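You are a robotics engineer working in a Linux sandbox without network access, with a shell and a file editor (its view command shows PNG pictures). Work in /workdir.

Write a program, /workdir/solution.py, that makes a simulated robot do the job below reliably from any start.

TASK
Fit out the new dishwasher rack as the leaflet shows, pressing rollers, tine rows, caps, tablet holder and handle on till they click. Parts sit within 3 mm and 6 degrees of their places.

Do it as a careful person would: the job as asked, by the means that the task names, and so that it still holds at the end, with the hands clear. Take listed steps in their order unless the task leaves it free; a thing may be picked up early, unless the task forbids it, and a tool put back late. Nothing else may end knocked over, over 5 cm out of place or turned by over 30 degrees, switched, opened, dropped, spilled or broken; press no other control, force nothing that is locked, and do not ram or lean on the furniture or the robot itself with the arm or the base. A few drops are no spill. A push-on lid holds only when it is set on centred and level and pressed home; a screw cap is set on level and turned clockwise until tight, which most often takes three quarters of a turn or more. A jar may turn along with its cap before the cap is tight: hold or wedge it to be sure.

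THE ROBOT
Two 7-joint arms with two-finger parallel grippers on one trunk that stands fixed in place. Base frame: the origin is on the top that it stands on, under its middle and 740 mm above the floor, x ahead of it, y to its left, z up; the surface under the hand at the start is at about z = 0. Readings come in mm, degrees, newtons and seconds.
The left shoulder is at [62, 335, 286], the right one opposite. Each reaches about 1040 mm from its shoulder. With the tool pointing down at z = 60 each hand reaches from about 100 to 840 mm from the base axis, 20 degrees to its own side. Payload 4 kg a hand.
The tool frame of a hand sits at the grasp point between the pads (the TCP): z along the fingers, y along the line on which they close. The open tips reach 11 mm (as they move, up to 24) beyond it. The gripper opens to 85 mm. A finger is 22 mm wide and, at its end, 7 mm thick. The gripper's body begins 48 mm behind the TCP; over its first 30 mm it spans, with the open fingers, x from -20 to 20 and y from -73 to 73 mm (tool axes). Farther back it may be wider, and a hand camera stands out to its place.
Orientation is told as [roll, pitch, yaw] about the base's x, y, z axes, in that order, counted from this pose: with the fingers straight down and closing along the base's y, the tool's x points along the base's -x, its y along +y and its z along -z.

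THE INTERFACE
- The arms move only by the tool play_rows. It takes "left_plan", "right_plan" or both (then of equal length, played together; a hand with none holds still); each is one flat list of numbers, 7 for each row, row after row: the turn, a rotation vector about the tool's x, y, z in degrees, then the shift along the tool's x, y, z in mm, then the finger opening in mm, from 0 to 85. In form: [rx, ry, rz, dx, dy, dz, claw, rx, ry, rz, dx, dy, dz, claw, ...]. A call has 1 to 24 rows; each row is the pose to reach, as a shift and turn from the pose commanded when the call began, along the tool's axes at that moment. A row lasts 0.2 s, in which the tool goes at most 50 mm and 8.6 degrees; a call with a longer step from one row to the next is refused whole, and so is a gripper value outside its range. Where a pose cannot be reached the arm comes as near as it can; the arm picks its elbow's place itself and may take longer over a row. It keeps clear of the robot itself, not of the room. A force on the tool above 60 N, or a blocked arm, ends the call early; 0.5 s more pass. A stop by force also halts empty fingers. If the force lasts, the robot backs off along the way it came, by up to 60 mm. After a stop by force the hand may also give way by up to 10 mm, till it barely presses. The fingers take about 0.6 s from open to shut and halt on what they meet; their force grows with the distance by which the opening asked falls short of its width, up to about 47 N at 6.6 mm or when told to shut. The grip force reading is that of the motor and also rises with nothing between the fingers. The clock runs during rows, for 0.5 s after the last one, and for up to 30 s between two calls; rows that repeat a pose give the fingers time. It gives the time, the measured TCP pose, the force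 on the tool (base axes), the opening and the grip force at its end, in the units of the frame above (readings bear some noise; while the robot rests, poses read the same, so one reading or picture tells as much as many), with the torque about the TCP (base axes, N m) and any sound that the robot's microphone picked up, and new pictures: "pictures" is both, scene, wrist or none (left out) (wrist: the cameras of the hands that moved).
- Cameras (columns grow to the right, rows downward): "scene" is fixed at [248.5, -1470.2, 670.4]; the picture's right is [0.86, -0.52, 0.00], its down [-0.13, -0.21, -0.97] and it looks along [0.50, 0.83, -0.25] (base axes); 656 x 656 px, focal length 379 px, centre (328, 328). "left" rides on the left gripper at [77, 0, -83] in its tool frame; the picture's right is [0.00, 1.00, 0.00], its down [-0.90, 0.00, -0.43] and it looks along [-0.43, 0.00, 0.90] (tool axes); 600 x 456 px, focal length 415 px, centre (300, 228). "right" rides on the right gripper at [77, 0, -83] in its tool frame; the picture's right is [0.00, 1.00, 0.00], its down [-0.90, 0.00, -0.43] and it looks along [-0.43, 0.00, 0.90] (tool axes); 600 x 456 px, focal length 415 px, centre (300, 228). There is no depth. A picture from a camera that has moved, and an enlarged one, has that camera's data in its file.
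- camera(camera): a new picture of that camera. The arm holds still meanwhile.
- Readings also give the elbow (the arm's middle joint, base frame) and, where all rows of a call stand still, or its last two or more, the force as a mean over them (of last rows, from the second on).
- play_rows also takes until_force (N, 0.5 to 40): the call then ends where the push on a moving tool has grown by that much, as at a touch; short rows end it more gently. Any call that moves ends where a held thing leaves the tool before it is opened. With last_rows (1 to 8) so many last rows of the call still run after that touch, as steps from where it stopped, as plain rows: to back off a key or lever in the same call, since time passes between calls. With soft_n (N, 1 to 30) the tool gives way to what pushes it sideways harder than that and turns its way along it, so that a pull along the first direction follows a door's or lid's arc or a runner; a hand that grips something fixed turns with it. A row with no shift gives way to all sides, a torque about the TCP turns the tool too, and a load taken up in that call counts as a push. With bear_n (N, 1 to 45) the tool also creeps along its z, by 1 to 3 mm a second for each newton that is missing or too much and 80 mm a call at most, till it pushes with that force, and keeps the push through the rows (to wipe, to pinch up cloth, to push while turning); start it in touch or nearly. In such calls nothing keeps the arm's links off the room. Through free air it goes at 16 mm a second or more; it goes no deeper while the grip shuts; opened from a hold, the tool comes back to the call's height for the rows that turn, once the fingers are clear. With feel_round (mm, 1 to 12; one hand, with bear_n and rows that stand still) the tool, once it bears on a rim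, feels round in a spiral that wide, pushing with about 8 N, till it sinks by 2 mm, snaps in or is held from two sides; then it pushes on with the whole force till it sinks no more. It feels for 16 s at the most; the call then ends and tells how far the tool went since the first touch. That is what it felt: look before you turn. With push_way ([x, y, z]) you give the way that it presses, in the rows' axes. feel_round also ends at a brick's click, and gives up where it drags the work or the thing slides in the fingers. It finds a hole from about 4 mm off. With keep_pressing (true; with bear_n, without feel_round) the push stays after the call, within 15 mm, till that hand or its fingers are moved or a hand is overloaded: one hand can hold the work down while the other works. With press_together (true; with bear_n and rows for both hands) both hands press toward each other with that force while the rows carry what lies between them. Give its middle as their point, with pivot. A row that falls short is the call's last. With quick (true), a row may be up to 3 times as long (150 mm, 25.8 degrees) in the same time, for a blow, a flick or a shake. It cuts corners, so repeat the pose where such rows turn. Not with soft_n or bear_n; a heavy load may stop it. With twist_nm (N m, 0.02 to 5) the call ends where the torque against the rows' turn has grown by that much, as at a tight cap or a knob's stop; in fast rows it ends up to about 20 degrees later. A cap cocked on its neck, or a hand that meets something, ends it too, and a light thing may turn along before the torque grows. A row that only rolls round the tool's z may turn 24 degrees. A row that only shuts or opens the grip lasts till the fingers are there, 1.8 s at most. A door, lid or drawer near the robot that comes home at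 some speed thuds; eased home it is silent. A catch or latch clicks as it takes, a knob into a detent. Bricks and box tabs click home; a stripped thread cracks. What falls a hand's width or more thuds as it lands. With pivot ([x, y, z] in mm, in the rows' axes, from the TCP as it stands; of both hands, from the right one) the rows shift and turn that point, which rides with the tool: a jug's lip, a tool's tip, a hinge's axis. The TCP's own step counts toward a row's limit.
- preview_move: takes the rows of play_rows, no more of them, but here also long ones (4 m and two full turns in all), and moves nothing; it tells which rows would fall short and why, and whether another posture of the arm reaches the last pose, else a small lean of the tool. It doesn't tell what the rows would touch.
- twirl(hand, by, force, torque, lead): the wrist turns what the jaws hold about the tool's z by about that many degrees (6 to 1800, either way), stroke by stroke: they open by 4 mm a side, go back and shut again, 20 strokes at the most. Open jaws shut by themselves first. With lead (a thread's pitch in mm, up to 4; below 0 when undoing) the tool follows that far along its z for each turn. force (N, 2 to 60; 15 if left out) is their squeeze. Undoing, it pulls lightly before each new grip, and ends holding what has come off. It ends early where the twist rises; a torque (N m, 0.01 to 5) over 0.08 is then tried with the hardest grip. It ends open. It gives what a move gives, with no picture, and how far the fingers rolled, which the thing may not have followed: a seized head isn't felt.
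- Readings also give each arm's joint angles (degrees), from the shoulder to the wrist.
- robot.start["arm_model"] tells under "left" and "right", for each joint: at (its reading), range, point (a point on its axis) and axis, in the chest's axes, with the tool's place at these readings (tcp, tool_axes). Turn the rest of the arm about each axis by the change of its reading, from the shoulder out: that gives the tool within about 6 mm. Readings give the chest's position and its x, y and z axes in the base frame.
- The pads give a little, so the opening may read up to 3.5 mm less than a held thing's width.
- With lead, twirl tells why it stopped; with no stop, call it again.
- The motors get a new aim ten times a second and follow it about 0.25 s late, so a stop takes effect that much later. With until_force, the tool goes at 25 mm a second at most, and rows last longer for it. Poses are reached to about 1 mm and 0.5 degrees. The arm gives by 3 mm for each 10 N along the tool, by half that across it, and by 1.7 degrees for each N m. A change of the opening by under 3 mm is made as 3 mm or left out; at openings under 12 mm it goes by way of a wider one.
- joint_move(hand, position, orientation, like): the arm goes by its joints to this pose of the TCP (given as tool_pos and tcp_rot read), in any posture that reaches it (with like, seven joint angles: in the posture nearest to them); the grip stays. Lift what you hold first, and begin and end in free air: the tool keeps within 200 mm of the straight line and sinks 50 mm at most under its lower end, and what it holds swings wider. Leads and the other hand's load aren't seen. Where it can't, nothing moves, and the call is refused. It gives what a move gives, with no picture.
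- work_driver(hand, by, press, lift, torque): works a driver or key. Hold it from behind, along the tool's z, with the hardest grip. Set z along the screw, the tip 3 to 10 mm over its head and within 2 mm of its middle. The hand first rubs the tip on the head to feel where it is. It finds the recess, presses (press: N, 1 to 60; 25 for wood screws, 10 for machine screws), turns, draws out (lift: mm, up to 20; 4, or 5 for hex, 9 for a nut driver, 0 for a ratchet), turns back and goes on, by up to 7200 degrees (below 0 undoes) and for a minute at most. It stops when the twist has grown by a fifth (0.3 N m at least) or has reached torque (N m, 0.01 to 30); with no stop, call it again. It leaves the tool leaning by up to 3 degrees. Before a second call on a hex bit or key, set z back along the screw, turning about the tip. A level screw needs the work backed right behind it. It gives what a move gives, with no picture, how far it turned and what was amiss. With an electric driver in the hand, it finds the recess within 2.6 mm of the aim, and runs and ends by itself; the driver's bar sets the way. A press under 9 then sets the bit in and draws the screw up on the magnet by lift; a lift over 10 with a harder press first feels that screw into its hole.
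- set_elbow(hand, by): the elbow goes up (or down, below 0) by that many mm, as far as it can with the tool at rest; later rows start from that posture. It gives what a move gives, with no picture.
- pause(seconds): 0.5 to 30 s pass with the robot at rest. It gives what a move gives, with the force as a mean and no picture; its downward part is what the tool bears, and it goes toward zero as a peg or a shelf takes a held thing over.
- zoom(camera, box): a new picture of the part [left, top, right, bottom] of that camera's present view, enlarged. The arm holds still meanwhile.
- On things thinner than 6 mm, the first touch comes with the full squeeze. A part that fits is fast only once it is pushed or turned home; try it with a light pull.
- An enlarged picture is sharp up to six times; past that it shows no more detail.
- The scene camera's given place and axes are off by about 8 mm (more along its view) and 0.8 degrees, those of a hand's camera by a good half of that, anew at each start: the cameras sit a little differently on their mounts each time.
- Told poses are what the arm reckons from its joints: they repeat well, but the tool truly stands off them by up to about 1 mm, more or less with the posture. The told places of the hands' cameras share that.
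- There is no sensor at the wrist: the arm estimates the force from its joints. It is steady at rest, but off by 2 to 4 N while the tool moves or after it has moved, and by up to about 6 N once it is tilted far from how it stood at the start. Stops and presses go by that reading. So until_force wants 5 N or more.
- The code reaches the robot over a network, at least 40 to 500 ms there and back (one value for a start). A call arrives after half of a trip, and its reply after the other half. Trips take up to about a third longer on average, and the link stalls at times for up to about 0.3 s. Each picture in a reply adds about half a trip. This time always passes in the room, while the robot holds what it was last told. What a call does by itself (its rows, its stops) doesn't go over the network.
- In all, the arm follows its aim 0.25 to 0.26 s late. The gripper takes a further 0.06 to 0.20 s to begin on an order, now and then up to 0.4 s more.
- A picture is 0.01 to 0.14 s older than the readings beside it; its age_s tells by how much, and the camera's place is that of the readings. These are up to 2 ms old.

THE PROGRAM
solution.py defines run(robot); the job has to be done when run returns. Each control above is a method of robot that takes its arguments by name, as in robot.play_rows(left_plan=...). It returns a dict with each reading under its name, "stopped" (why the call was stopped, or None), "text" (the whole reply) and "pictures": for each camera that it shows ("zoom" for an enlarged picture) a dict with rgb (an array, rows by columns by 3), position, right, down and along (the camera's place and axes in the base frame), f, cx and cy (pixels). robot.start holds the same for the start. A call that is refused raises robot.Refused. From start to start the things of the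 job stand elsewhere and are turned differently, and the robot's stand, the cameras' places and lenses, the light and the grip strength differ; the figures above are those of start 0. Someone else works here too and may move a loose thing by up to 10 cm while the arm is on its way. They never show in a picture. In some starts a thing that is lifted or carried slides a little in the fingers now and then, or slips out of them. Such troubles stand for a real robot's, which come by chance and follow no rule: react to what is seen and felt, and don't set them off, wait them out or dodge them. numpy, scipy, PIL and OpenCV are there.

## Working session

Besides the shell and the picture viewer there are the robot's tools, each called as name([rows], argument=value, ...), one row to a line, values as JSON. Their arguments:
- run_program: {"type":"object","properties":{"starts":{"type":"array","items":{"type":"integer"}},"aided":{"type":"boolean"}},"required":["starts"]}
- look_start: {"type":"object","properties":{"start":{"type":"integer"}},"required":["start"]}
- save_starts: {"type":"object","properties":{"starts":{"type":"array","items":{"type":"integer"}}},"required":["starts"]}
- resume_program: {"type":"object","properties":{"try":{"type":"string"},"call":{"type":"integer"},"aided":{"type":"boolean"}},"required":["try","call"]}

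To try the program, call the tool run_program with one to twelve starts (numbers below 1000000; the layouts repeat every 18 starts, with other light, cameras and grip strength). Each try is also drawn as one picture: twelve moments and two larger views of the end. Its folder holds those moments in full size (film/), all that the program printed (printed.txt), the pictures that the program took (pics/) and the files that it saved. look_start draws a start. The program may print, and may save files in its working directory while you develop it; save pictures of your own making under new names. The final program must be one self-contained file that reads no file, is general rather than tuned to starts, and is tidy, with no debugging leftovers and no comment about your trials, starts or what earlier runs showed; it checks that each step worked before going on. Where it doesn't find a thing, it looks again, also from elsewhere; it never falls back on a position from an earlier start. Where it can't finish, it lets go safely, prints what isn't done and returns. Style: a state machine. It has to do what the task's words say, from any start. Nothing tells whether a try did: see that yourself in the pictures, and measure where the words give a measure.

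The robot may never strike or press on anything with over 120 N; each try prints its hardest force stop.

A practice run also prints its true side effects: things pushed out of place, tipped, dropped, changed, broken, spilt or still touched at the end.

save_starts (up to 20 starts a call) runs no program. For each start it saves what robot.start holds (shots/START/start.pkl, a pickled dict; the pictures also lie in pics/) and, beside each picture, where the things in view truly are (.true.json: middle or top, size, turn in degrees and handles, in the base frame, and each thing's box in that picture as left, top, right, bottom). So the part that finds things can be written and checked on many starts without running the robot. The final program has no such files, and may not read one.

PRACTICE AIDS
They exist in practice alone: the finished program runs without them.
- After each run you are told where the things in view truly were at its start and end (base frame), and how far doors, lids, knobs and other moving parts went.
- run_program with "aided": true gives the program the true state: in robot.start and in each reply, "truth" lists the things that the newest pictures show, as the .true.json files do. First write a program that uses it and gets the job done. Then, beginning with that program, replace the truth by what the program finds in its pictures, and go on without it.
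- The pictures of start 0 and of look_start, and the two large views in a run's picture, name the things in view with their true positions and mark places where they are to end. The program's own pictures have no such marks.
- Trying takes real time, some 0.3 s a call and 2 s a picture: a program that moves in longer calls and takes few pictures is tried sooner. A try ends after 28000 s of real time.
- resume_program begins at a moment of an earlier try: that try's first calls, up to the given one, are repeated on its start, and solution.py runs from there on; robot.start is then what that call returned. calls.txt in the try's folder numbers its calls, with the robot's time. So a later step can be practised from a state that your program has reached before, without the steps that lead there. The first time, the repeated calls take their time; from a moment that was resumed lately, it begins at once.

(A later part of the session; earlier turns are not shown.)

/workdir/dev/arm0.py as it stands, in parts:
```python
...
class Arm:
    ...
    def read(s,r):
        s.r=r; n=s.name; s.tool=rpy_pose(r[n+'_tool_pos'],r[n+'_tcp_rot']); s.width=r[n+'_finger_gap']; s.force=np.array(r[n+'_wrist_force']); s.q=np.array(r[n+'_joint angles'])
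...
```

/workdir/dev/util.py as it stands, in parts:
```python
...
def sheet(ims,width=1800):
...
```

```bash
cd /workdir && cat src/30_vision.py
```

```text
# ---------------------------------------------------------------- seeing

def ramp(v, low, high):
    return np.clip((v - low) / (high - low), 0, 1)


class Camera:
    """The hand camera: its pose in the tool frame as told and as measured, and its colour cast."""

    def __init__(self, mount):
        self.told, self.mount = mount, mount
        self.cast = np.ones(3, np.float32)


def picture_pose(picture):
    axes = np.column_stack([picture["right"], picture["down"], picture["along"]])
    return pose(picture["position"], Rotation.from_matrix(axes).as_matrix())


class View:
    """One picture, with the pose of the tool that it was taken from."""

    def __init__(self, picture, camera):
        self.camera = camera
        self.told = self.tool = picture_pose(picture) @ inverse(camera.told)
        self.rgb = cv2.GaussianBlur(picture["rgb"].astype(np.float32), (0, 0), 0.7)
        self.f, self.centre = picture["f"], np.array([picture["cx"], picture["cy"]]) - 0.5
        self.size = np.array(self.rgb.shape[1::-1])
        self.fingers = []

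    def eye(self):
        return self.tool @ self.camera.mount

    def place(self, body):
        return self.tool @ body.pose if body.in_hand else body.pose

    def project(self, points):
        local = apply(inverse(self.eye()), points)
        depth = np.maximum(local[..., 2], 1.0)
        return local[..., :2] / depth[..., None] * self.f + self.centre, depth

    def inside(self, pixels, border=2):
        return ((pixels > border) & (pixels < self.size - 1 - border)).all(-1)

    def rays(self, pixels):
        flat = (np.asarray(pixels, float) - self.centre) / self.f
        return np.concatenate([flat, np.ones_like(flat[..., :1])], -1) @ self.eye()[:3, :3].T

    def on_level(self, pixels, height):
        """Where the rays through these pixels meet a level plane."""
        rays, origin = self.rays(pixels), self.eye()[:3, 3]
        return origin + rays * ((height - origin[2]) / np.minimum(rays[..., 2:], -1e-3))

    def colours(self, pixels):
        """The colours, freed of the cast, at a 2-d array of pixels."""
        found = cv2.remap(self.rgb, pixels.astype(np.float32), None, cv2.INTER_LINEAR, borderMode=cv2.BORDER_REPLICATE)
        return found / self.camera.cast

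    def hidden(self, points, bodies, grow=0.8):
        """Which points lie behind any of the bodies or behind the fingers."""
        origin = self.eye()[:3, 3]
        hidden, rays = np.zeros(len(points), bool), unit(points - origin)
        for body in bodies:
            back = inverse(self.place(body))
            middle = apply(self.place(body), body.shape.middle) - origin
            near = ~hidden & (np.linalg.norm(np.cross(rays, middle), axis=1) < body.shape.reach + grow)
            if near.any():
                hidden[near] = body.shape.entries(apply(back, origin), apply(back, points[near]), -grow).min(0) < 1
        return hidden


class Body:
    """A shape at a pose, in the base frame or in the hand. A fit holds it near its anchor, by its spread."""

    def __init__(self, kind, shape, where, spread=None, in_hand=False):
        self.kind, self.shape, self.in_hand = kind, shape, in_hand
        self.support = 0.0
        self.expect(where, spread)

    def expect(self, where, spread):
        self.pose = self.anchor = where
        self.spread = None if spread is None else np.r_[spread[:3], np.radians(spread[3:])]

    def middle(self):
        return apply(self.pose, self.shape.middle)

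    def skin(self):
        return apply(self.pose, self.shape.skin)

    def distance(self, points):
        return self.shape.distance(apply(inverse(self.pose), points))


class Outline:
    """The edge points of a body that a view shows, and the picture's edges on the lines across them."""

    def __init__(self, view, body, others, reach):
        self.view, self.body, shape, place = view, body, body.shape, view.place(body)
        eye = apply(inverse(place), view.eye()[:3, 3])
        local, out, silhouette, crease = shape.edge_points(eye)
        ray = unit(local - eye)
        shown = (silhouette | crease) & (np.abs((ray * shape.tangent).sum(1)) < 0.95)
        index = np.flatnonzero(shown & view.inside(view.project(apply(place, local))[0], 4))
        entries = shape.entries(eye, local[index], 0.15)
        entries[shape.piece[index], np.arange(len(index))] = np.inf
        index = index[entries.min(0) > 1]
        index = index[~view.hidden(apply(place, local[index]), [b for b in others if b is not body])]
        self.index, self.points = index, apply(place, local[index])
        self.outer = silhouette[index] & np.isinf(shape.entries(eye, local[index] + 0.6 * out[index]).min(0))
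        self.pixels, depth = view.project(self.points)
        self.scale = view.f / depth
        along, outward = (view.project(apply(place, local[index] + 0.1 * v[index]))[0] - self.pixels
                          for v in (shape.tangent, out))
        self.normal = unit(along[:, ::-1] * [1, -1])
        self.normal *= np.where((self.normal * outward).sum(1) < 0, -1, 1)[:, None]
        self.pull = (self.normal @ view.eye()[:3, :2].T
                     - ((self.pixels - view.centre) * self.normal).sum(1)[:, None] / view.f * view.eye()[:3, 2])
        self.pull *= self.scale[:, None]
        if len(index):
            self.search(reach)

    def search(self, reach):
        """Finds the likeliest edges on each line: their offsets in pixels and their weights."""
        half = int(min(reach * np.median(self.scale), 90)) + 6
        line = self.pixels[:, None] + np.arange(-half, half + 1)[:, None] * self.normal[:, None]
        aside = 1.3 * self.normal[:, None, ::-1] * [1, -1]
        colour = sum(self.view.colours(line + k * aside) for k in (-1, 0, 1)) / 3
        level = np.sqrt(colour + 6)
        slope = np.zeros(colour.shape[:2])
        slope[:, 1:-1] = np.linalg.norm(level[:, 2:] - level[:, :-2], axis=2)
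        own = likeness(colour, self.body.shape.colour)
        inner, beyond = np.roll(own, 2, 1), np.roll(own, -2, 1)
        fitting = np.where(self.outer[:, None], (0.1 + 0.9 * inner) * (1 - 0.8 * beyond), 0.02 + 0.5 * inner * beyond)
        before, after = np.roll(slope, 1, 1), np.roll(slope, -1, 1)
        weight = slope ** 2 / (slope ** 2 + 0.3) * fitting * (slope >= before) * (slope > after)
        weight[:, :2] = weight[:, -2:] = 0
        weight *= self.view.inside(line, 1)
        offset = np.arange(-half, half + 1) + 0.5 * (after - before) / np.maximum(2 * slope - before - after, 1e-3)
        best = np.argsort(-weight, 1)[:, :5]
        self.offset, self.weight = np.take_along_axis(offset, best, 1), np.take_along_axis(weight, best, 1)

    def motion(self, centre, axes=np.eye(3)):
        """How far each point moves along its line for a step about this centre, along these axes."""
        return np.hstack([self.pull @ axes, np.cross(self.points - centre, self.pull) @ axes])

    def match(self, moved, width):
        """For points moved by so many pixels: the offset of the edge that each is drawn to, and how firmly."""
        width = np.maximum(width * self.scale, 0.8)
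        share = self.weight * np.exp(-0.5 * ((self.offset - moved[:, None]) / width[:, None]) ** 2)
        total = share.sum(1)
        return (share * self.offset).sum(1) / (total + 1e-9), total / (total + 0.15) / np.maximum(width, 0.2 * self.scale) ** 2, total


def fit(views, bodies, others=(), reaches=(3.0, 1.2, 0.6), calibrate=False):
    """Moves the bodies till their outlines lie on the pictures' edges, and notes the support that each has.

    With calibrate, the camera's mount and the small errors of the arm at each view are found along with them.
    """
    camera = views[0].camera
    mount, size = 6 * len(bodies), 6 * (len(bodies) + (1 + len(views) if calibrate else 0))
    for reach in reaches:
        lines = []
        for v, view in enumerate(views):
            for b, body in enumerate(bodies + (view.fingers if calibrate else [])):
                line = Outline(view, body, [*bodies, *others, *view.fingers], reach)
                if len(line.index) < 6:
                    continue
                rows, eye = np.zeros((len(line.index), size)), view.eye()
                if b < len(bodies):
                    axes = view.tool[:3, :3] if body.in_hand else np.eye(3)
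                    rows[:, 6 * b:6 * b + 6] = line.motion(view.place(body)[:3, 3], axes)
                if calibrate:
                    rows[:, mount:mount + 6] = -line.motion(eye[:3, 3], view.tool[:3, :3])
                    if not body.in_hand:
                        rows[:, mount + 6 * v + 6:mount + 6 * v + 12] = -line.motion(view.tool[:3, 3])
                lines.append((line, rows))
        priors = [(difference(body.anchor, body.pose), body.spread) for body in bodies]
        if calibrate:
            priors.append((difference(camera.told, camera.mount), MOUNT_SPREAD))
            priors += [(difference(view.told, view.tool), ARM_SPREAD) for view in views]
        home, firmness = np.concatenate([p[0] for p in priors]), np.concatenate([p[1] for p in priors]) ** -2.0
        step = np.zeros(size)
        for width in reach * np.array([0.6, 0.6, 0.45, 0.45, 0.3, 0.3, 0.2, 0.2]):
            normal, right = np.diag(firmness), firmness * home
            for line, rows in lines:
                target, firm, _ = line.match(rows @ step, width)
                firm = firm * min(1.0, 150 / len(firm))
                normal, right = normal + rows.T @ (rows * firm[:, None]), right + rows.T @ (firm * target)
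            step = np.linalg.solve(normal, right)
        for b, body in enumerate(bodies):
            body.pose = nudged(body.pose, step[6 * b:6 * b + 6])
            found = [line.match(rows @ step, 0.3)[2][line.outer] for line, rows in lines if line.body is body]
            found = np.concatenate(found + [np.zeros(3)])
            body.support, body.seen = float(np.minimum(found / 0.5, 1).mean()), len(found) - 3
        if calibrate:
            camera.mount = nudged(camera.mount, step[mount:mount + 6])
            for v, view in enumerate(views):
                view.tool = nudged(view.tool, step[mount + 6 * v + 6:mount + 6 * v + 12])


MOUNT_SPREAD = np.r_[4.0, 4.0, 4.0, np.radians([0.6, 0.6, 0.6])]
ARM_SPREAD = np.r_[0.4, 0.4, 0.4, np.radians([0.06, 0.06, 0.06])]
```

```bash
cd /workdir && cat dev/arm0.py dev/e1.py dev/shapes_p.py dev/util.py
```

```text
import pickle
np.set_printoptions(precision=2,suppress=True,linewidth=170)
DOWN=np.diag([-1.,1,-1])
def rpy_pose(p,rpy): return pose(p,Rotation.from_euler('xyz',rpy,degrees=True).as_matrix()@DOWN)
def between(a,b,f):
    d=difference(b,a); return nudged(a,d*f)
class Arm:
    def __init__(s,robot,name):
        s.robot,s.name=robot,name; s.read(robot.start); s.aim=s.tool; s.gap=min(85.,s.width)
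    def read(s,r):
        s.r=r; n=s.name; s.tool=rpy_pose(r[n+'_tool_pos'],r[n+'_tcp_rot']); s.width=r[n+'_finger_gap']; s.force=np.array(r[n+'_wrist_force']); s.q=np.array(r[n+'_joint angles'])
    def log(s,tag):
        r=s.r;n=s.name
        extra={k:v for k,v in r.items() if not k.startswith(('left_','right_','chest','text','pictures','truth','t','left joints','right joints')) and v is not None}
        print(tag,'t',r['t'],'p',s.tool[:3,3],'err',difference(s.tool,s.aim)*[1,1,1,57.3,57.3,57.3],'F',s.force,'T',r.get(n+'_torque'),'gap',s.width,r[n+'_grip_force'],extra or '')
    def play(s,poses,gap=None,**kw):
        if gap is not None: s.gap=gap
        while poses:
            chunk,poses=poses[:24],poses[24:]; rows=[]
            for p in chunk:
                m=inverse(s.aim)@p; rows+=[*np.degrees(turn_vector(m[:3,:3])),*m[:3,3],s.gap]
            r=s.robot.play_rows(**{s.name+'_plan':[float(v) for v in rows]},**kw); s.read(r); s.aim=chunk[-1]
            if r['stopped'] or any('out of reach' in k for k in r): s.log('STOP'); s.aim=s.tool; break
        return r
    def line(s,p,gap=None,step=45.,rstep=8.,**kw):
        d,a=apart(p,s.aim); n=max(1,math.ceil(max(d/step,a/rstep)))
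        return s.play([between(s.aim,p,(i+1)/n) for i in range(n)],gap,**kw)
    def grip(s,gap): return s.play([s.aim],gap)
    def ik(s,m):
        sg=1 if s.name=='left' else -1
        w=m[:3,3]-309.5*m[:3,2]-[60,330*sg,285.7]; az=heading(w); d=norm(w); a,b=420.8,314.4
        c=(d*d-a*a-b*b)/(2*a*b)
        if abs(c)>1: return None
        q4=math.acos(c); q2=math.atan2(math.hypot(w[0],w[1]),w[2])-math.atan2(b*math.sin(q4),a+b*c)
        W=(turn(Z,az)@turn(Y*(q2+q4))).T@m[:3,:3]@np.diag([-1.,-1,1])
        q5,q6,q7=Rotation.from_matrix(W).as_euler('ZYZ',degrees=True)
        if abs(q5)>100: q5,q6,q7=(q5+360)%360-180,-q6,(q7+360)%360-180
        return np.array([-az*sg,math.degrees(q2),0,math.degrees(q4),q5*sg,q6,q7*sg])
    def fk(s,q):
        sg=1 if s.name=='left' else -1
        R=turn(Z,-q[0]*sg)@turn(Y,q[1]); p=np.array([60,330*sg,285.7])+420.8*R[:,2]
        R=R@turn(Z,q[2]*sg)@turn(Y,q[3]); p=p+314.4*R[:,2]
        R=R@turn(Z,q[4]*sg)@turn(Y,q[5])@turn(Z,q[6]*sg)
        return pose(p+309.5*R[:,2],R@np.diag([-1.,-1,1]))
    def travel(s,m,gap=None):
        a,b=s.ik(s.aim),s.ik(m)
        if abs(a[6]-s.q[6])>180: a[6]+=360*np.sign(s.q[6])
        n=2
        while True:
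            P=[s.fk(a+(b-a)*i/n) for i in range(n+1)]
            if all(apart(x,y)[0]<48 and apart(x,y)[1]<8.3 for x,y in zip(P,P[1:])): break
            n+=1
        r=s.play(P[1:],gap); print('travel',b.round(),s.q.round(),difference(s.tool,m)*[1,1,1,57.3,57.3,57.3],r['t']); return r
    def shot(s,name,box=None,cam=None):
        cam=cam or s.name
        r=s.robot.zoom(camera=cam,box=box) if box else s.robot.camera(camera=cam)
        p=dict(r['pictures']['zoom' if box else cam]); p['reply']={k:v for k,v in r.items() if k!='pictures'}
        cv2.imwrite(name+'.png',p['rgb'][...,::-1]); pickle.dump(p,open(name+'.pkl','wb')); return p
def down(p,yaw,tilt=0): return pose(p,turn(Z,yaw)@turn(Y,-tilt)@DOWN)
def lookat(target,dist,yaw,tilt):
    R=turn(Z,yaw)@turn(Y,25.5-tilt)@DOWN
    return pose(np.array(target,float)-R@np.array([-.4307,0,.9025])*dist-R@np.array([77.,0,-83]),R)
def truth(r,name=None):
    t=r.get('truth'); t=t['things'] if isinstance(t,dict) else t
    return [(x['name'],x['centre'],x['yaw'],x['tilt']) for x in t or [] if name is None or name in x['name']]
def run(robot):
    L=Arm(robot,'left'); R=Arm(robot,'right')
    R.travel(lookat((480,250,250),420,90+8,80))
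    for yaw in (-90,-180):
        L.travel(down((480,250,170),yaw))
        for g in (85,60,40,20,0):
            L.grip(g); L.log('g'); R.shot(f'r{yaw}_{g}',[170,100,430,298])
            if yaw==-90: p=L.shot(f'l{g}'); print(p['reply'].keys())
        R.shot(f'r{yaw}')
    R.travel(down((450,-330,300),-90))
    rack=pose((459.85,395.56,0),turn(Z,45.68))
    L.travel(down((371.6,-10.5,120),-135),32)
    L.line(down((371.6,-10.5,42),-135),step=25); L.log('at')
    L.grip(0); L.log('closed')
    L.line(down((371.6,-10.5,120),-135),step=25); L.log('up'); L.shot('held')
    seat=apply(rack,(-45,-66,10))
    L.travel(down(seat+[0,0,120],-134.32)); 
    L.line(down(seat+[0,0,38+14],-134.32),step=25); L.log('hover'); L.shot('hover')
    for h in (10,8,6,4,3,2,1,0,-1,-2,-3,-4,-5,-6,-7,-8):
        L.line(down(seat+[0,0,38+h],-134.32)); L.log('h%d'%h)
        if L.force[2]>45: break
    p=L.shot('pressed'); print(truth(p['reply'],'tine'))
    L.line(down(seat+[0,0,38],-134.32)); L.grip(32); L.line(down(seat+[0,0,100],-134.32)); p=L.shot('done'); print(truth(p['reply']))
# parametrised shapes, for fitting dimensions offline
def rack_p(p):
    s = Shape('grey', 4.0)
    for x in (p['tx0'], p['tx1']):
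        s.box((x, 0, p['railz']/2), (p['railw'], p['raill'], p['railz']))
        for y in (-1.5, -.5, .5, 1.5):
            s.post((x, y*p['tpitch'], p['railz']), p['tr'], p['tz']-p['railz'], p['ch'])
    for y in (-p['ry'], p['ry']):
        for sg, a in ((-1, p['tx0']-p['railw']/2), (1, p['px']+p['pw']/2)):
            s.box(((a+sg*p['ox'])/2, y, p['oz']/2), (abs(sg*p['ox']-a), p['ow'], p['oz']))
            s.post((sg*p['rx'], y, p['oz']), p['rr'], p['rz']-p['oz'], p['ch'])
    s.box((p['px'], 0, p['pz']/2), (p['pw'], p['pl'], p['pz']))
    s.post((p['bx'], p['by'], p['pz']), p['br'], p['bz']-p['pz'], p['ch'])
    zc=(p['pz']+p['kz'])/2; zh=p['kz']-p['pz']
    for sg in (-1,1):
        s.box((p['kx']+sg*(p['kw']+p['kt'])/2, p['ky'], zc), (p['kt'], p['kl']+2*p['kt'], zh))
        s.box((p['kx'], p['ky']+sg*(p['kl']+p['kt'])/2, zc), (p['kw'], p['kt'], zh))
    s.box((p['hx'], p['hy'], p['hz']-p['ht']/2), (p['hl'], p['hw'], p['ht']))
    for sg in (-1,1):
        s.post((p['hx']+sg*p['hp'], p['hy'], p['hz']), p['hr'], p['hpz']-p['hz'], p['ch'])
        s.rod((-p['mx']+10, sg*p['my'], p['mz']), (p['mx']-10, sg*p['my'], p['mz']), p['mr'])
        s.rod((sg*p['mx'], -p['my']+10, p['mz']), (sg*p['mx'], p['my']-10, p['mz']), p['mr'])
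    for i in range(6):
        s.post((p['gx']+i*p['gp'], p['gy'], p['mz']), p['gr'], p['gz']-p['mz'], p['gch'])
    for i in range(5):
        y=(i-2)*p['wp']; s.rod((-122,y,p['wz']),(60,y,p['wz']),p['wr'])
    for k in ('w0','w1','w2','w3'):
        s.rod((p[k],-96,p['wz2']),(p[k],96,p['wz2']),p['wr'])
    return s.finish()
RACK0=dict(tx0=-107,tx1=17,railz=8,railw=13.5,raill=208,tpitch=44,tr=4,tz=16,ch=1,ry=66,px=92,pw=66,ox=160,oz=10,ow=14,rx=153,rr=4,rz=19,pz=8,pl=208,bx=92,by=-62,br=4.5,bz=16,kz=18,kx=92,ky=35,kw=59,kl=103,kt=3,hx=0,hy=-105,hz=52,ht=6,hl=90,hw=14,hp=34,hr=4,hpz=60,mx=132,my=105,mz=48,mr=2,gx=-121,gp=34,gy=105,gr=3,gz=88,gch=.8,wp=44,wz=6,wz2=6,wr=1.75,w0=-77,w1=-45,w2=-12,w3=45)
def row_p(p):
    s=Shape('white',2.0)
    s.box((0,0,p['bh']/2),(p['bl'],p['bw'],p['bh']),p['bb'])
    s.box((0,0,(p['gz']+p['bh']-2)/2),(p['gl'],p['gw'],p['gz']-p['bh']+2),p['gb'])
    for sg in (-1,1):
        s.post((sg*p['sx'],0,0),p['sr'],p['sh'],p['sc'])
        for k,z in (('t0',p['bh']),('t1',p['bh']),('t2',p['sh']-.1)): s.post((sg*p[k],0,z),p['tr'],p['tz']-z,p['tc'])
    return s.finish()
ROW0=dict(bh=12,bl=110,bw=14,bb=.8,gz=33,gl=28,gw=13,gb=1.2,sx=62,sr=8.5,sh=14,sc=1.8,t0=28,t1=45,t2=62,tr=2.2,tz=52,tc=.7)
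def cap_p(p):
    s=Shape('red',1.5); s.post((0,0,0),p['r'],p['h'],p['c']); return s.finish()
CAP0=dict(r=7,h=19,c=2)
def handle_p(p):
    s=Shape('teal',2.0)
    s.box((0,0,p['bz']),(p['bl'],p['bw'],p['bh']),p['bb'])
    for sg in (-1,1): s.post((sg*p['sx'],0,0),p['sr'],p['sh'],p['sc'])
    return s.finish()
HANDLE0=dict(bz=11,bl=54,bw=14,bh=21,bb=1.2,sx=34,sr=8.5,sh=22,sc=1.8)
def roller_p(p):
    s=Shape('black',1.5)
    s.post((0,0,p['z0']),p['r'],p['z1']-p['z0'],p['c'])
    for sg in (-1,1):
        s.post((-p['ww']/2,sg*p['wy'],p['wr']),p['wr'],p['ww'],p['wc'],X,p['wc'])
        s.box((0,sg*11,p['bz']),(p['bw'],8,p['bh']))
    return s.finish()
ROLLER0=dict(z0=5,z1=33,r=8.5,c=1.8,ww=15,wy=23,wr=11,wc=.8,bz=13,bw=8,bh=10)
def cup_p(p):
    s=Shape('orange',2.0); s.post((0,0,0),p['r'],p['h']); s.circle((0,0,p['h']),Z,p['ri']); return s.finish()
CUP0=dict(r=19,h=28,ri=15.5)
def divider_p(p):
    s=Shape('yellow',3.0)
    s.box((0,0,p['h']/2),(p['t'],p['l'],p['h']),.5); s.box((0,0,p['h2']/2),(p['w'],p['t'],p['h2']),.5)
    s.post((0,0,p['z0']),p['r'],p['z1']-p['z0'],p['c']); return s.finish()
DIV0=dict(h=54,h2=54,t=3,l=91,w=47,z0=54,z1=82,r=8,c=1.8)
def basket_p(p):
    s=Shape('blue',3.0)
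    s.box((0,0,p['h']/2),(p['w'],p['l'],p['h']),p['b'],corner=p['c']); return s.finish()
BASKET0=dict(h=62,w=56,l=100,b=.8,c=4)
def tray_p(p):
    s=Shape('green',8.0)
    s.box((0,0,p['h']/2),(p['w'],p['l'],p['h']),p['b'],corner=p['c']); return s.finish()
def finger_p(p):
    s=Shape('dark',2.0)
    for sg in (-1,1):
        s.box((0,sg*(p['y']+p['t']/2),p['tip']-p['l']/2),(p['w'],p['t'],p['l']),p['b'])
    return s.finish()
FING0=dict(y=42.6,t=7,tip=11,l=37.5,w=22,b=.3)
import pickle, glob, sys, json, time
np.set_printoptions(precision=2,suppress=True,linewidth=170)
def draw(view,bodies,others=(),scale=1,crop=None):
    im=np.clip(view.rgb,0,255).astype(np.uint8)[...,::-1].copy()
    im=cv2.resize(im,None,fx=scale,fy=scale,interpolation=cv2.INTER_CUBIC)
    for b in bodies:
        o=Outline(view,b,[*bodies,*others,*view.fingers],1)
        for p,ou in zip(o.pixels,o.outer):
            cv2.circle(im,tuple(int(v) for v in np.round(((p+.5)*scale-.5)*16)),14,(0,255,0) if ou else (255,0,255),-1,cv2.LINE_AA,4)
    if crop is not None: im=im[crop[1]*scale:crop[3]*scale,crop[0]*scale:crop[2]*scale]
    return im
def around(view,b,scale=1,m=25,others=()):
    px,_=view.project(apply(view.place(b),b.shape.skin)); lo=np.maximum(px.min(0)-m,0).astype(int); hi=(px.max(0)+m).astype(int)
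    return draw(view,[b],others,scale,(*lo,*hi))
def sheet(ims,width=1800):
    rows=[];row=[];w=0
    for i in ims:
        if i.size==0: continue
        if w+i.shape[1]>width and row: rows.append(row);row=[];w=0
        row.append(i);w+=i.shape[1]
    rows.append(row)
    W=max(sum(i.shape[1] for i in r) for r in rows); out=[]
    for r in rows:
        H=max(i.shape[0] for i in r); a=np.zeros((H,W,3),np.uint8);x=0
        for i in r: a[:i.shape[0],x:x+i.shape[1]]=i;x+=i.shape[1]
        out.append(a)
    return np.vstack(out)
def rpy_pose(p,rpy): return pose(p,Rotation.from_euler('xyz',rpy,degrees=True).as_matrix()@np.diag([-1.,1,-1]))
```

```bash
cd /workdir && cat dev/f1.py && ls runs/* | head -120 && ls shots/0 shots/0/pics && cat shots/0/pics/*right.true.json | head -c 2500
```

```text
for f in ('src/10_geometry.py','src/30_vision.py','dev/shapes_p.py','dev/util.py'): exec(open('/workdir/'+f).read())
def likeness(c,name):
    c=c+8; r,g,b=np.moveaxis(np.log(c),-1,0); L=c.mean(-1)
    if name=='grey': return ramp(r-b,.16,.05)
    if name=='white': return ramp(L,90,130)*ramp(g-r,.12,.05)
    if name=='red': return ramp(r-g,.4,.7)
    if name=='teal': return ramp(g-r,.45,.65)
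    if name=='black': return ramp(abs(g-r),.2,.1)*ramp(L,170,110)*ramp(r-b,.2,.1)
    if name=='orange': return ramp(r-g,.3,.45)
    if name=='yellow': return ramp(g-b,.35,.6)
    if name=='blue': return ramp(b-g,.2,.4)
    if name=='green': return ramp(g-r,0,.1)
    if name=='dark': return ramp(r-b,.2,.1)*ramp(g-r,.15,.08)
st=pickle.load(open('/workdir/shots/0/start.pkl','rb'))
cams={h:Camera(inverse(rpy_pose(st[h+'_tool_pos'],st[h+'_tcp_rot']))@picture_pose(st['pictures'][h])) for h in ('left','right')}
P={n:pickle.load(open(f'/workdir/runs/008_start0/v{n}.pkl','rb')) for n in range(15)}
V={n:View(P[n],cams[P[n]['hand']]) for n in P}
fs=Shape('dark')
for sg in (-1,1): fs.box((0,sg*47,-8),(24,10,40)); fs.box((0,sg*58,-40),(30,32,60))
fs.finish()
for v in V.values(): v.fingers=[Body('f',fs,np.eye(4),in_hand=True)]
def shapefit(views,groups,reaches,others=(),calib=True,fixed=(),lens=True,verbose=True):
    """groups: list of (builder, params, bodies)"""
    bodies=[b for g in groups for b in g[2]]; cam=views[0].camera
    keys=[(gi,k) for gi,g in enumerate(groups) for k in g[1] if k not in fixed]
    P0=[dict(g[1]) for g in groups]
    nb=6*len(bodies); nv=6*len(views); size=nb+6+nv+2+len(keys)
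    for reach in reaches:
        pert={}
        for gi,g in enumerate(groups):
            s=g[0](g[1])
            for b in g[2]: b.shape=s
            for k in g[1]:
                if k in fixed: continue
                for e in (1e-3,-1e-3):
                    s2=g[0]({**g[1],k:g[1][k]+e})
                    if len(s2.point)==len(s.point): break
                pert[gi,k]=(s2,e)
        lines=[]
        for vi,v in enumerate(views):
            for gi,g in enumerate(groups):
              for b in g[2]:
                bi=bodies.index(b)
                o=Outline(v,b,[*bodies,*others,*v.fingers],reach)
                if len(o.index)<10: continue
                rows=np.zeros((len(o.index),size)); pl=v.place(b)
                rows[:,6*bi:6*bi+6]=o.motion(pl[:3,3],v.tool[:3,:3] if b.in_hand else np.eye(3))
                if calib: rows[:,nb:nb+6]=-o.motion(v.eye()[:3,3],v.tool[:3,:3])
                if not b.in_hand: rows[:,nb+6+6*vi:nb+12+6*vi]=-o.motion(v.tool[:3,3])
                q=o.pixels-v.centre
                if lens:
                    rows[:,nb+6+nv]=(q*o.normal).sum(1)/1000; rows[:,nb+7+nv]=(q*o.normal).sum(1)*((q/v.f)**2).sum(1)/100
                eye=apply(inverse(pl),v.eye()[:3,3]); p0=b.shape.edge_points(eye,o.index)[0]
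                for ki,(gj,k) in enumerate(keys):
                    if gj!=gi: continue
                    s2,e=pert[gi,k]; d=(s2.edge_points(eye,o.index)[0]-p0)/e; d[np.abs(d).max(1)>10]=0
                    rows[:,nb+8+nv+ki]=((d@pl[:3,:3].T)*o.pull).sum(1)
                lines.append((o,rows))
        home=np.concatenate([difference(b.anchor,b.pose) for b in bodies]+[difference(cam.told,cam.mount)*calib]+[difference(v.told,v.tool) for v in views]+[[0,0],[P0[gi][k]-groups[gi][1][k] for gi,k in keys]])
        firm=np.concatenate([b.spread for b in bodies]+[MOUNT_SPREAD]+[ARM_SPREAD]*len(views)+[[10,3],[1.5]*len(keys)])**-2.
        step=np.zeros(size)
        for w in reach*np.array([.6,.6,.45,.45,.3,.3,.2,.2]):
            A=np.diag(firm);r=firm*home
            for o,rows in lines:
                t,f,_=o.match(rows@step,w); f=f*min(1,400/len(f)); A=A+rows.T@(rows*f[:,None]); r=r+rows.T@(f*t)
            step=np.linalg.solve(A,r)
        for bi,b in enumerate(bodies): b.pose=nudged(b.pose,step[6*bi:6*bi+6])
        cam.mount=nudged(cam.mount,step[nb:nb+6])
        for vi,v in enumerate(views): v.tool=nudged(v.tool,step[nb+6+6*vi:nb+12+6*vi])
        for ki,(gi,k) in enumerate(keys): groups[gi][1][k]+=step[nb+8+nv+ki]
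        sup=np.mean(np.concatenate([np.minimum(o.match(rows@step,.3)[2][o.outer]/.5,1) for o,rows in lines]))
        if verbose: print(reach,'sup %.2f'%sup,'lens',step[nb+6+nv:nb+8+nv],'mount',difference(cam.mount,cam.told)*[1,1,1,57.3,57.3,57.3])
    sd=np.sqrt(np.diag(np.linalg.inv(A)))
    for gi,g in enumerate(groups):
        s=g[0](g[1])
        for b in g[2]: b.shape=s
        print(g[0].__name__,' '.join('%s=%.2f%s'%(k,v,'?' if (gi,k) in keys and sd[nb+8+nv+keys.index((gi,k))]>.3 else '') for k,v in g[1].items()))
    return lines,step
REST=(20,20,.3,.2,.2,10)
runs/002_start1:
pics

runs/003_start0:
calls.txt
film
film.png
leaf.pkl
leaf.png
leafz.pkl
leafz.png
leafz1.pkl
leafz1.png
pics
printed.txt
scenez.pkl
scenez.png
solution.py

runs/004_start0:
calls.txt
film
film.png
leaf.pkl
leaf.png
leafz00.pkl
leafz00.png
leafz01.pkl
leafz01.png
leafz02.pkl
leafz02.png
leafz10.pkl
leafz10.png
leafz11.pkl
leafz11.png
leafz12.pkl
leafz12.png
leafz20.pkl
leafz20.png
leafz21.pkl
leafz21.png
leafz22.pkl
leafz22.png
leafz30.pkl
leafz30.png
leafz31.pkl
leafz31.png
leafz32.pkl
leafz32.png
pics
printed.txt
solution.py

runs/005_start0:
film
film.png
pics
printed.txt
solution.py

runs/006_start0:
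calls.txt
film
film.png
leaf.pkl
leaf.png
leafz00.pkl
leafz00.png
leafz01.pkl
leafz01.png
leafz02.pkl
leafz02.png
leafz10.pkl
leafz10.png
leafz11.pkl
leafz11.png
leafz12.pkl
leafz12.png
leafz20.pkl
leafz20.png
leafz21.pkl
leafz21.png
leafz22.pkl
leafz22.png
leafz30.pkl
leafz30.png
leafz31.pkl
leafz31.png
leafz32.pkl
leafz32.png
pics
printed.txt
solution.py

runs/007_start0:
calls.txt
film
film.png
leaf.pkl
leaf.png
leafz00.pkl
leafz00.png
leafz01.pkl
leafz01.png
leafz02.pkl
leafz02.png
leafz10.pkl
leafz10.png
leafz11.pkl
leafz11.png
leafz12.pkl
leafz12.png
leafz20.pkl
leafz20.png
leafz21.pkl
leafz21.png
leafz22.pkl
leafz22.png
leafz30.pkl
leafz30.png
shots/0:
pics
start.pkl

shots/0/pics:
000_left.json
000_left.png
000_left.true.json
000_right.json
000_right.png
000_right.true.json
000_scene.json
000_scene.png
000_scene.true.json
{"time_s": 0.0, "things": [{"name": "wire rack frame", "centre": [461.0, 394.0, 44.0], "size": [320.0, 220.0, 88.0], "yaw": 46.0, "tilt": 0, "foot_top_z": [0.0, 88.0], "box": [481, 37, 600, 319]}, {"name": "cutlery holder", "centre": [663.0, 529.0, 35.0], "size": [56.0, 100.0, 62.0], "yaw": 45.0, "tilt": 0, "foot_top_z": [4.0, 66.0]}, {"name": "cutlery divider", "centre": [722.0, 589.0, 45.0], "size": [47.0, 91.0, 82.0], "yaw": 45.0, "tilt": 0, "foot_top_z": [4.0, 86.0]}, {"name": "tine row", "centre": [371.0, -10.0, 30.0], "size": [141.0, 17.0, 52.0], "yaw": 45.0, "tilt": 0, "foot_top_z": [4.0, 56.0], "box": [189, 56, 303, 171]}, {"name": "tine row", "centre": [334.0, 26.0, 30.0], "size": [141.0, 17.0, 52.0], "yaw": 45.0, "tilt": 0, "foot_top_z": [4.0, 56.0], "box": [228, 12, 340, 132]}, {"name": "tine row", "centre": [298.0, 63.0, 30.0], "size": [141.0, 17.0, 52.0], "yaw": 45.0, "tilt": 0, "foot_top_z": [4.0, 56.0], "box": [287, 0, 380, 92]},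 {"name": "tine row", "centre": [260.0, 126.0, 12.0], "size": [141.0, 17.0, 52.0], "yaw": -124.0, "tilt": 90, "foot_top_z": [4.0, 21.0], "box": [365, 0, 472, 58]}, {"name": "rack handle", "centre": [167.0, 130.0, 13.0], "size": [85.0, 17.0, 22.0], "yaw": -143.0, "tilt": 90, "foot_top_z": [4.0, 21.0]}, {"name": "roller clip", "centre": [764.0, 410.0, 21.0], "size": [17.0, 68.0, 33.0], "yaw": 45.0, "tilt": 0, "foot_top_z": [4.0, 37.0], "box": [544, 380, 591, 415]}, {"name": "roller clip", "centre": [802.0, 449.0, 21.0], "size": [17.0, 68.0, 33.0], "yaw": 45.0, "tilt": 0, "foot_top_z": [4.0, 37.0], "box": [565, 400, 600, 434]}, {"name": "roller clip", "centre": [841.0, 488.0, 21.0], "size": [17.0, 68.0, 33.0], "yaw": 45.0, "tilt": 0, "foot_top_z": [4.0, 37.0], "box": [589, 430, 600, 442]}, {"name": "roller clip", "centre": [945.0, 568.0, 9.0], "size": [17.0, 68.0, 33.0], "yaw": -127.0, "tilt": 90, "foot_top_z": [0.0, 17.0]}, {"name": "prong cap", "centre": [435.0, 118.0, 11.0], "size": [14.0, 14.0, 19.0], "yaw": 173.0, "tilt": 90, "foot_top_z": [4.0, 18.0], "box": [364, 164, 382, 185]}, {"name": "prong cap", "centre": [298.0, 260.0, 11.0], "size": [14.0, 14.0, 19.0], "yaw": -29.0, "tilt": 90, "foot_top_z": [4.0, 18.0], "box": [526, 20, 550, 45]}, {"name": "prong cap", "centre": [447.0, 68.0, 11.0], "size": [14.0, 14.0, 19.0], "yaw": -172.0, "tilt": 90, "foot_top_z": [4.0, 18.0], "box": [319, 175, 334, 196]}, {"name": "prong cap", "centre": [522.0, 96.0, 7.0], "size": [14.0, 14.0, 19.0], "yaw": -4.0, "tilt": 90, "foot_to
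```

View /workdir/start0/pics/000_scene.png

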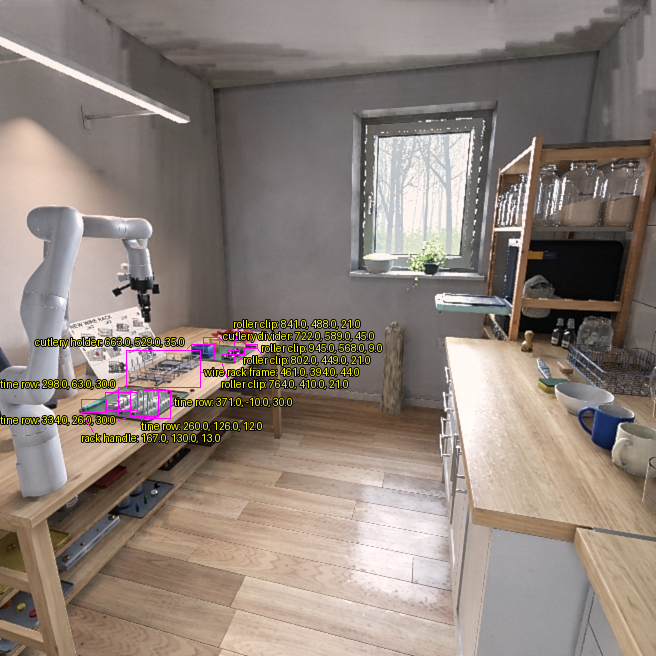

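```bash
cd /workdir && ls runs/008_start0 runs/007_start0 runs/009_start0 | head -120
```

```text
runs/007_start0:
calls.txt
film
film.png
leaf.pkl
leaf.png
leafz00.pkl
leafz00.png
leafz01.pkl
leafz01.png
leafz02.pkl
leafz02.png
leafz10.pkl
leafz10.png
leafz11.pkl
leafz11.png
leafz12.pkl
leafz12.png
leafz20.pkl
leafz20.png
leafz21.pkl
leafz21.png
leafz22.pkl
leafz22.png
leafz30.pkl
leafz30.png
leafz31.pkl
leafz31.png
leafz32.pkl
leafz32.png
pics
printed.txt
solution.py

runs/008_start0:
calls.txt
film
film.png
pics
printed.txt
solution.py
v0.pkl
v0.png
v1.pkl
v1.png
v10.pkl
v10.png
v11.pkl
v11.png
v12.pkl
v12.png
v13.pkl
v13.png
v14.pkl
v14.png
v2.pkl
v2.png
v3.pkl
v3.png
v4.pkl
v4.png
v5.pkl
v5.png
v6.pkl
v6.png
v7.pkl
v7.png
v8.pkl
v8.png
v9.pkl
v9.png

runs/009_start0:
calls.txt
done.pkl
done.png
film
film.png
held.pkl
held.png
hover.pkl
hover.png
l0.pkl
l0.png
l20.pkl
l20.png
l40.pkl
l40.png
l60.pkl
l60.png
l85.pkl
l85.png
pics
pressed.pkl
pressed.png
printed.txt
r-180.pkl
r-180.png
r-180_0.pkl
r-180_0.png
r-180_20.pkl
r-180_20.png
r-180_40.pkl
r-180_40.png
r-180_60.pkl
r-180_60.png
r-180_85.pkl
r-180_85.png
r-90.pkl
r-90.png
r-90_0.pkl
r-90_0.png
r-90_20.pkl
r-90_20.png
r-90_40.pkl
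r-90_40.png
r-90_60.pkl
r-90_60.png
r-90_85.pkl
r-90_85.png
```

View /workdir/runs/007_start0/leaf.png

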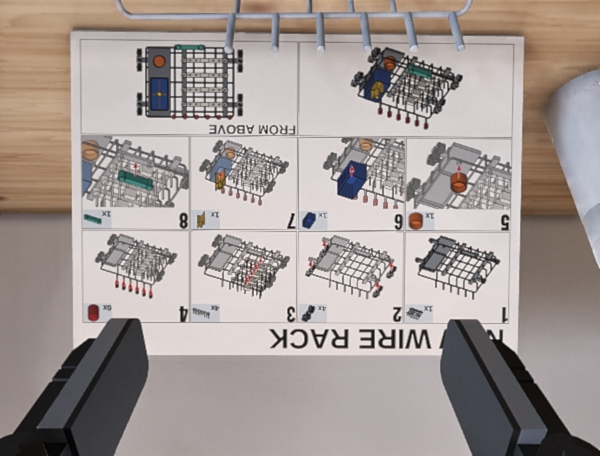

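```bash
cd /workdir && python3 -c "
import cv2,numpy as np
exec(open('dev/util.py').read())
ims=[cv2.resize(cv2.imread(f'runs/008_start0/v{i}.png'),(480,365),interpolation=cv2.INTER_AREA) for i in range(15)]
cv2.imwrite('/tmp/s.png',sheet(ims,1920))
"
```

```text
(no output)
```

View /tmp/s.png

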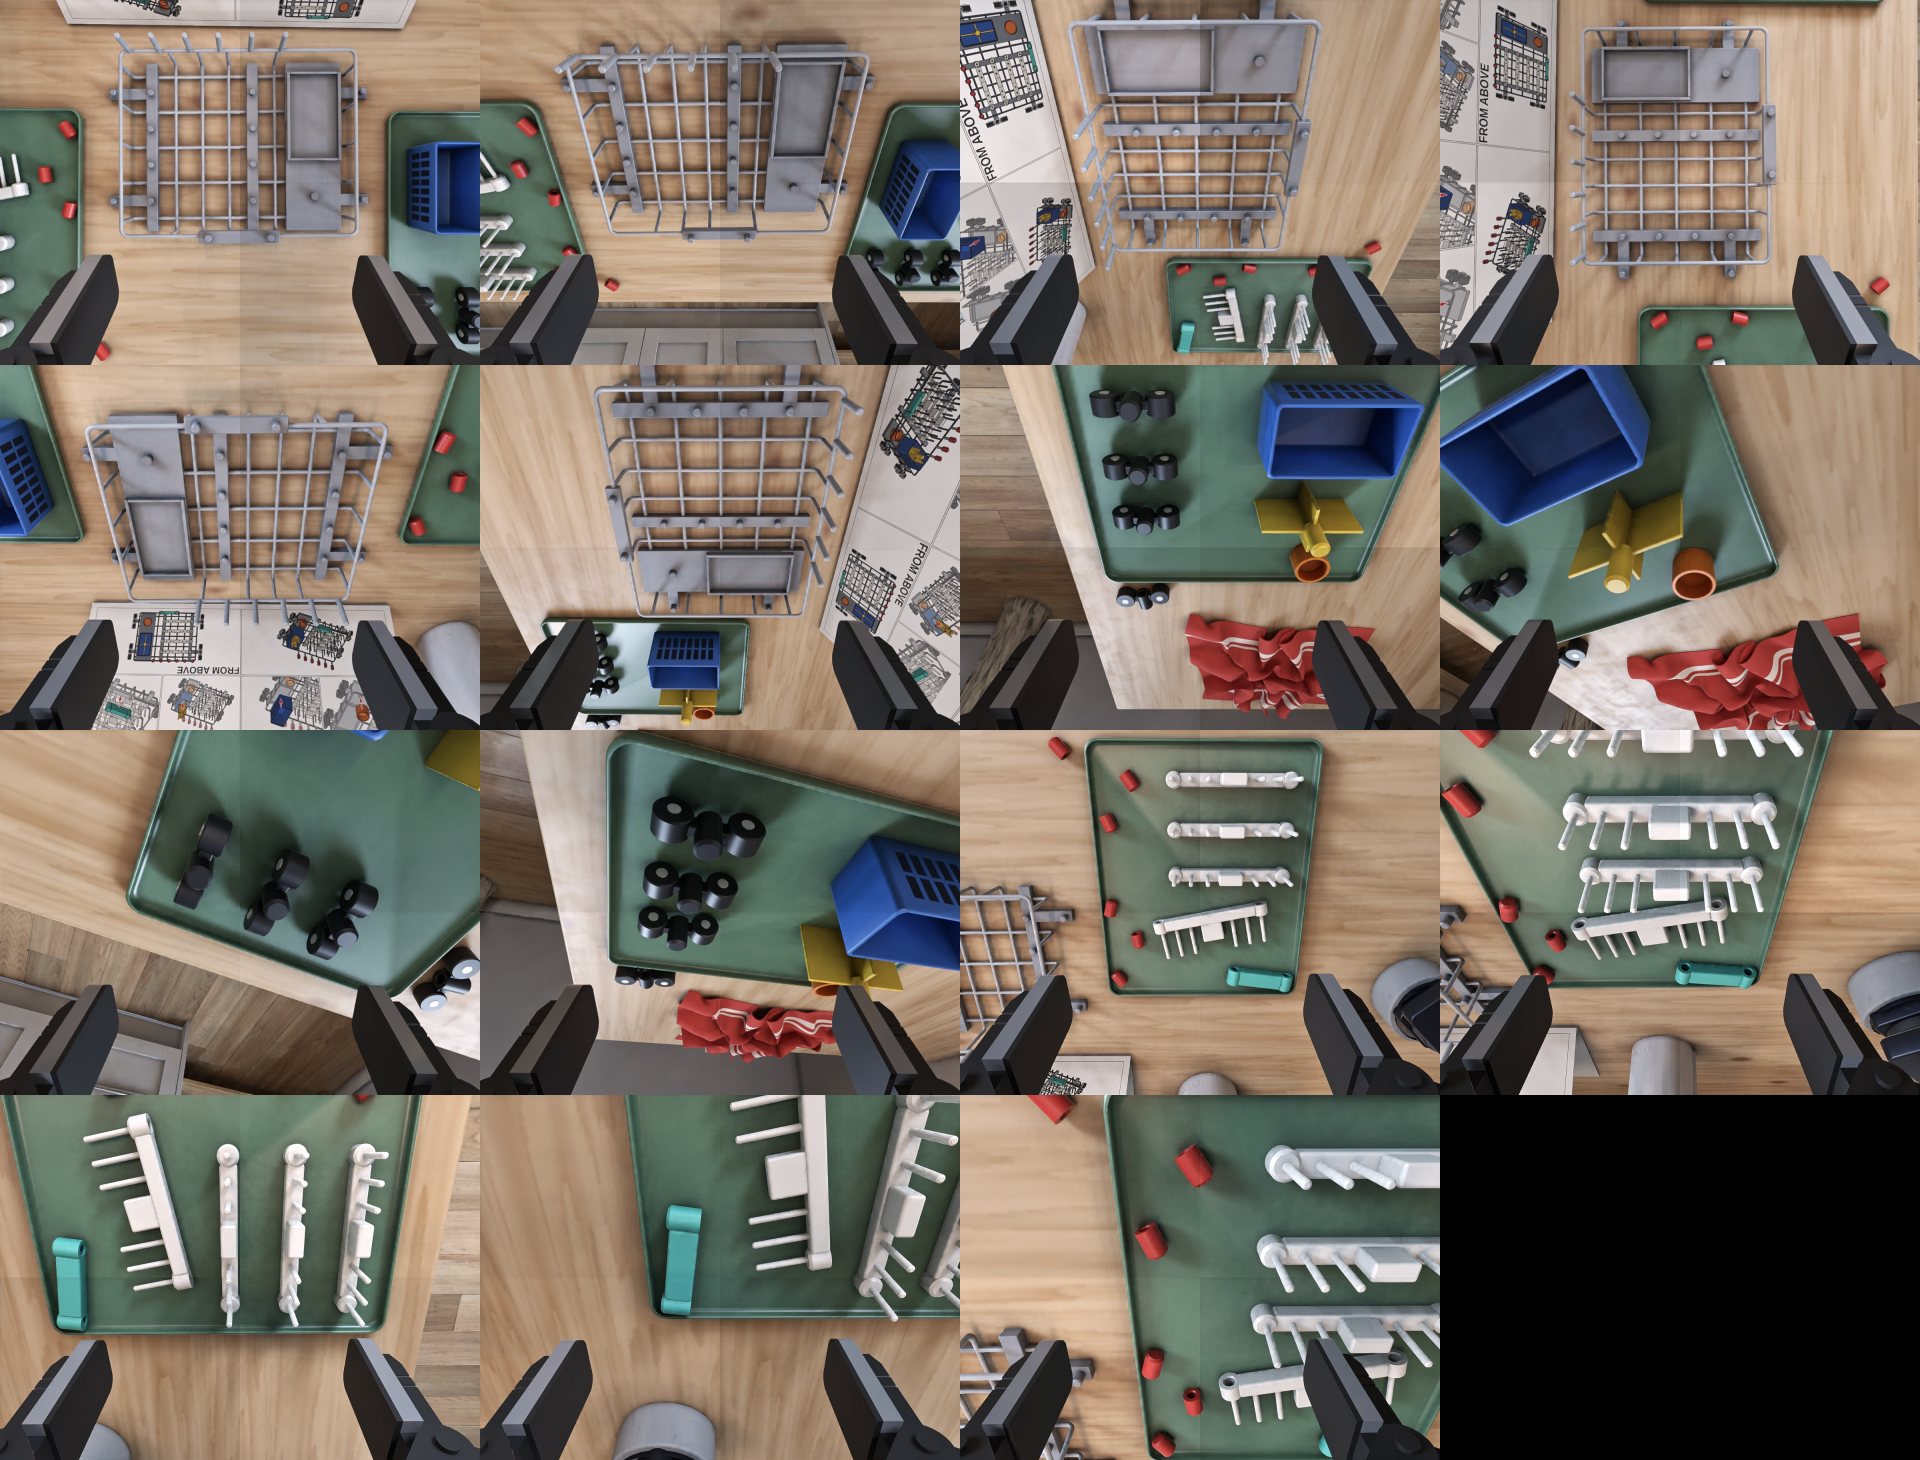

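```bash
cd /workdir && python3 -c "
import pickle,json,glob,numpy as np
st=pickle.load(open('shots/0/start.pkl','rb'))
print([k for k in st]); print(json.dumps(st['arm_model']['left'])[:1500])
for s in range(18):
    st=pickle.load(open(f'shots/{s}/start.pkl','rb'))
    print(s,st['chest position'],st['left_tool_pos'],st['left_tcp_rot'],st['right_tool_pos'],st['right_tcp_rot'],st['left_joint angles'][2],st['pictures']['left']['f'])
for s in range(18):
    T={}
    for f in glob.glob(f'shots/{s}/pics/*.true.json'):
        for t in json.load(open(f))['things']: T[(t['name'],tuple(t['centre']))]=t
    print(s,' '.join('%s%s/%d'%(t['name'].split()[-1][:3],tuple(int(v) for v in t['centre'][:2]),t['tilt']) for t in T.values() if t['tilt'] not in (0,90) or 'tablet' in t['name']), [(t['size'],t['centre'],t['yaw']) for t in T.values() if 'tray' in t['name']])
"
```

```text
['stopped', 'text', 't', 'left_tool_pos', 'left_tcp_rot', 'left_wrist_force', 'left_torque', 'left_finger_gap', 'left_grip_force', 'left_joint angles', 'left_elbow', 'right_tool_pos', 'right_tcp_rot', 'right_wrist_force', 'right_torque', 'right_finger_gap', 'right_grip_force', 'right_joint angles', 'right_elbow', 'chest position', 'chest axes', 'pictures', 'arm_model']
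{"at": [25.17, 12.81, 60.57, 90.02, -11.19, 83.68, -143.98], "range": [[-175.0, 175.0], [-126.0, 126.0], [-175.0, 175.0], [2.0, 145.0], [-175.0, 175.0], [-117.0, 117.0], [-175.0, 175.0]], "point": [[60.0, 330.0, -128.3], [62.3, 334.9, 0.0], [107.2, 320.8, 205.2], [153.0, 295.8, 409.1], [324.1, 412.5, 385.1], [409.4, 474.3, 373.5], [409.6, 474.2, 206.1]], "axis": [[0.0, 0.0, -1.0], [0.4253, 0.905, 0.0], [0.2006, -0.0943, 0.9751], [-0.5596, 0.806, 0.1931], [0.8041, 0.5844, -0.1093], [-0.5879, 0.8089, 0.0001], [0.0006, 0.0006, -1.0]], "slides": [false, false, false, false, false, false, false], "tcp": [409.7, 474.3, 64.0], "tool_axes": [[-1.0, 0.0002, -0.0006], [0.0002, 1.0, 0.0006], [0.0006, 0.0006, -1.0]]}
0 [0.1, -0.0, 285.7] [409.5, 474.5, 350.1] [0.0, 0.0, 0.0] [375.5, 31.8, 351.1] [0.0, -0.1, 0.0] 60.6 415.2
1 [-0.1, 0.0, 285.7] [454.7, 599.6, 270.0] [0.0, 0.0, 0.0] [375.7, 2.5, 304.5] [0.1, 0.0, 0.0] 23.5 415.2
2 [0.1, -0.1, 285.9] [390.6, 582.1, 313.2] [0.0, 0.0, 0.0] [375.5, 22.5, 346.1] [0.1, 0.0, 0.0] 16.9 415.2
3 [0.3, -0.1, 285.9] [426.2, 439.2, 347.4] [0.1, 0.0, -0.1] [372.2, 54.9, 283.8] [0.0, 0.0, 0.0] 36.7 415.2
4 [0.1, 0.1, 285.8] [462.2, 572.3, 279.0] [0.0, 0.0, 0.0] [375.2, 23.7, 345.4] [0.0, 0.0, 0.1] 30.0 415.2
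5 [0.1, -0.1, 286.0] [423.7, 621.6, 258.3] [0.0, 0.0, 0.0] [374.9, 29.7, 301.0] [0.0, 0.0, 0.1] 16.3 415.2
6 [-0.0, 0.1, 285.8] [446.8, 624.6, 282.4] [0.0, 0.0, -0.1] [371.5, 61.1, 344.1] [0.1, -0.1, -0.1] 22.6 415.2
7 [0.2, 0.1, 285.6] [429.3, 542.4, 274.4] [0.0, 0.1, -0.1] [459.1, -20.2, 244.0] [0.0, 0.0, 0.0] 38.0 415.2
8 [0.1, 0.1, 285.8] [437.8, 449.3, 307.8] [0.1, -0.1, 0.0] [375.1, 19.0, 323.9] [0.1, 0.0, 0.0] 55.7 415.2
9 [0.0, -0.2, 285.6] [379.2, 498.6, 316.4] [-0.1, 0.0, 0.1] [371.1, 60.3, 271.1] [0.0, 0.0, 0.1] 25.0 415.2
10 [0.2, 0.1, 285.6] [481.0, 562.1, 290.6] [0.0, 0.1, 0.0] [374.3, 37.8, 351.3] [0.1, 0.0, 0.0] 33.2 415.2
11 [0.2, 0.1, 285.9] [431.7, 575.2, 272.9] [0.0, 0.0, 0.0] [375.7, -21.2, 283.5] [0.0, 0.0, 0.0] 21.8 415.2
12 [-0.0, 0.0, 285.7] [460.5, 468.0, 262.7] [-0.1, 0.0, 0.0] [371.1, 61.3, 342.0] [0.1, 0.1, 0.0] 52.8 415.2
13 [0.1, 0.1, 285.7] [410.7, 612.1, 325.8] [0.0, 0.0, 0.0] [374.8, 31.0, 322.1] [0.1, 0.0, 0.0] 24.4 415.2
14 [0.0, 0.1, 285.9] [408.0, 445.9, 290.9] [-0.1, -0.2, 0.0] [375.3, 26.3, 276.8] [0.4, 0.0, 0.1] 33.2 415.2
15 [-0.0, 0.2, 285.6] [365.1, 509.5, 348.1] [-0.2, 0.0, 0.0] [372.3, 54.3, 265.3] [-0.1, 0.0, 0.0] 28.5 415.2
16 [-0.0, -0.0, 285.6] [424.2, 530.9, 255.7] [0.0, 0.0, 0.1] [375.5, 24.4, 280.5] [0.1, 0.0, 0.1] 35.9 415.2
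17 [-0.1, -0.1, 285.7] [506.7, 554.2, 275.8] [0.0, -0.1, 0.0] [375.6, 20.7, 308.9] [0.0, 0.0, 0.0] 38.2 415.2
0  []
1  []
2  []
3  []
4  []
5 row(230, 134)/88 []
6  []
7 hol(718, 680)/0 []
8  []
9  []
10  []
11  []
12 cli(901, 558)/2 []
13 cli(767, 708)/13 []
14  []
15  []
16  []
17  []
```

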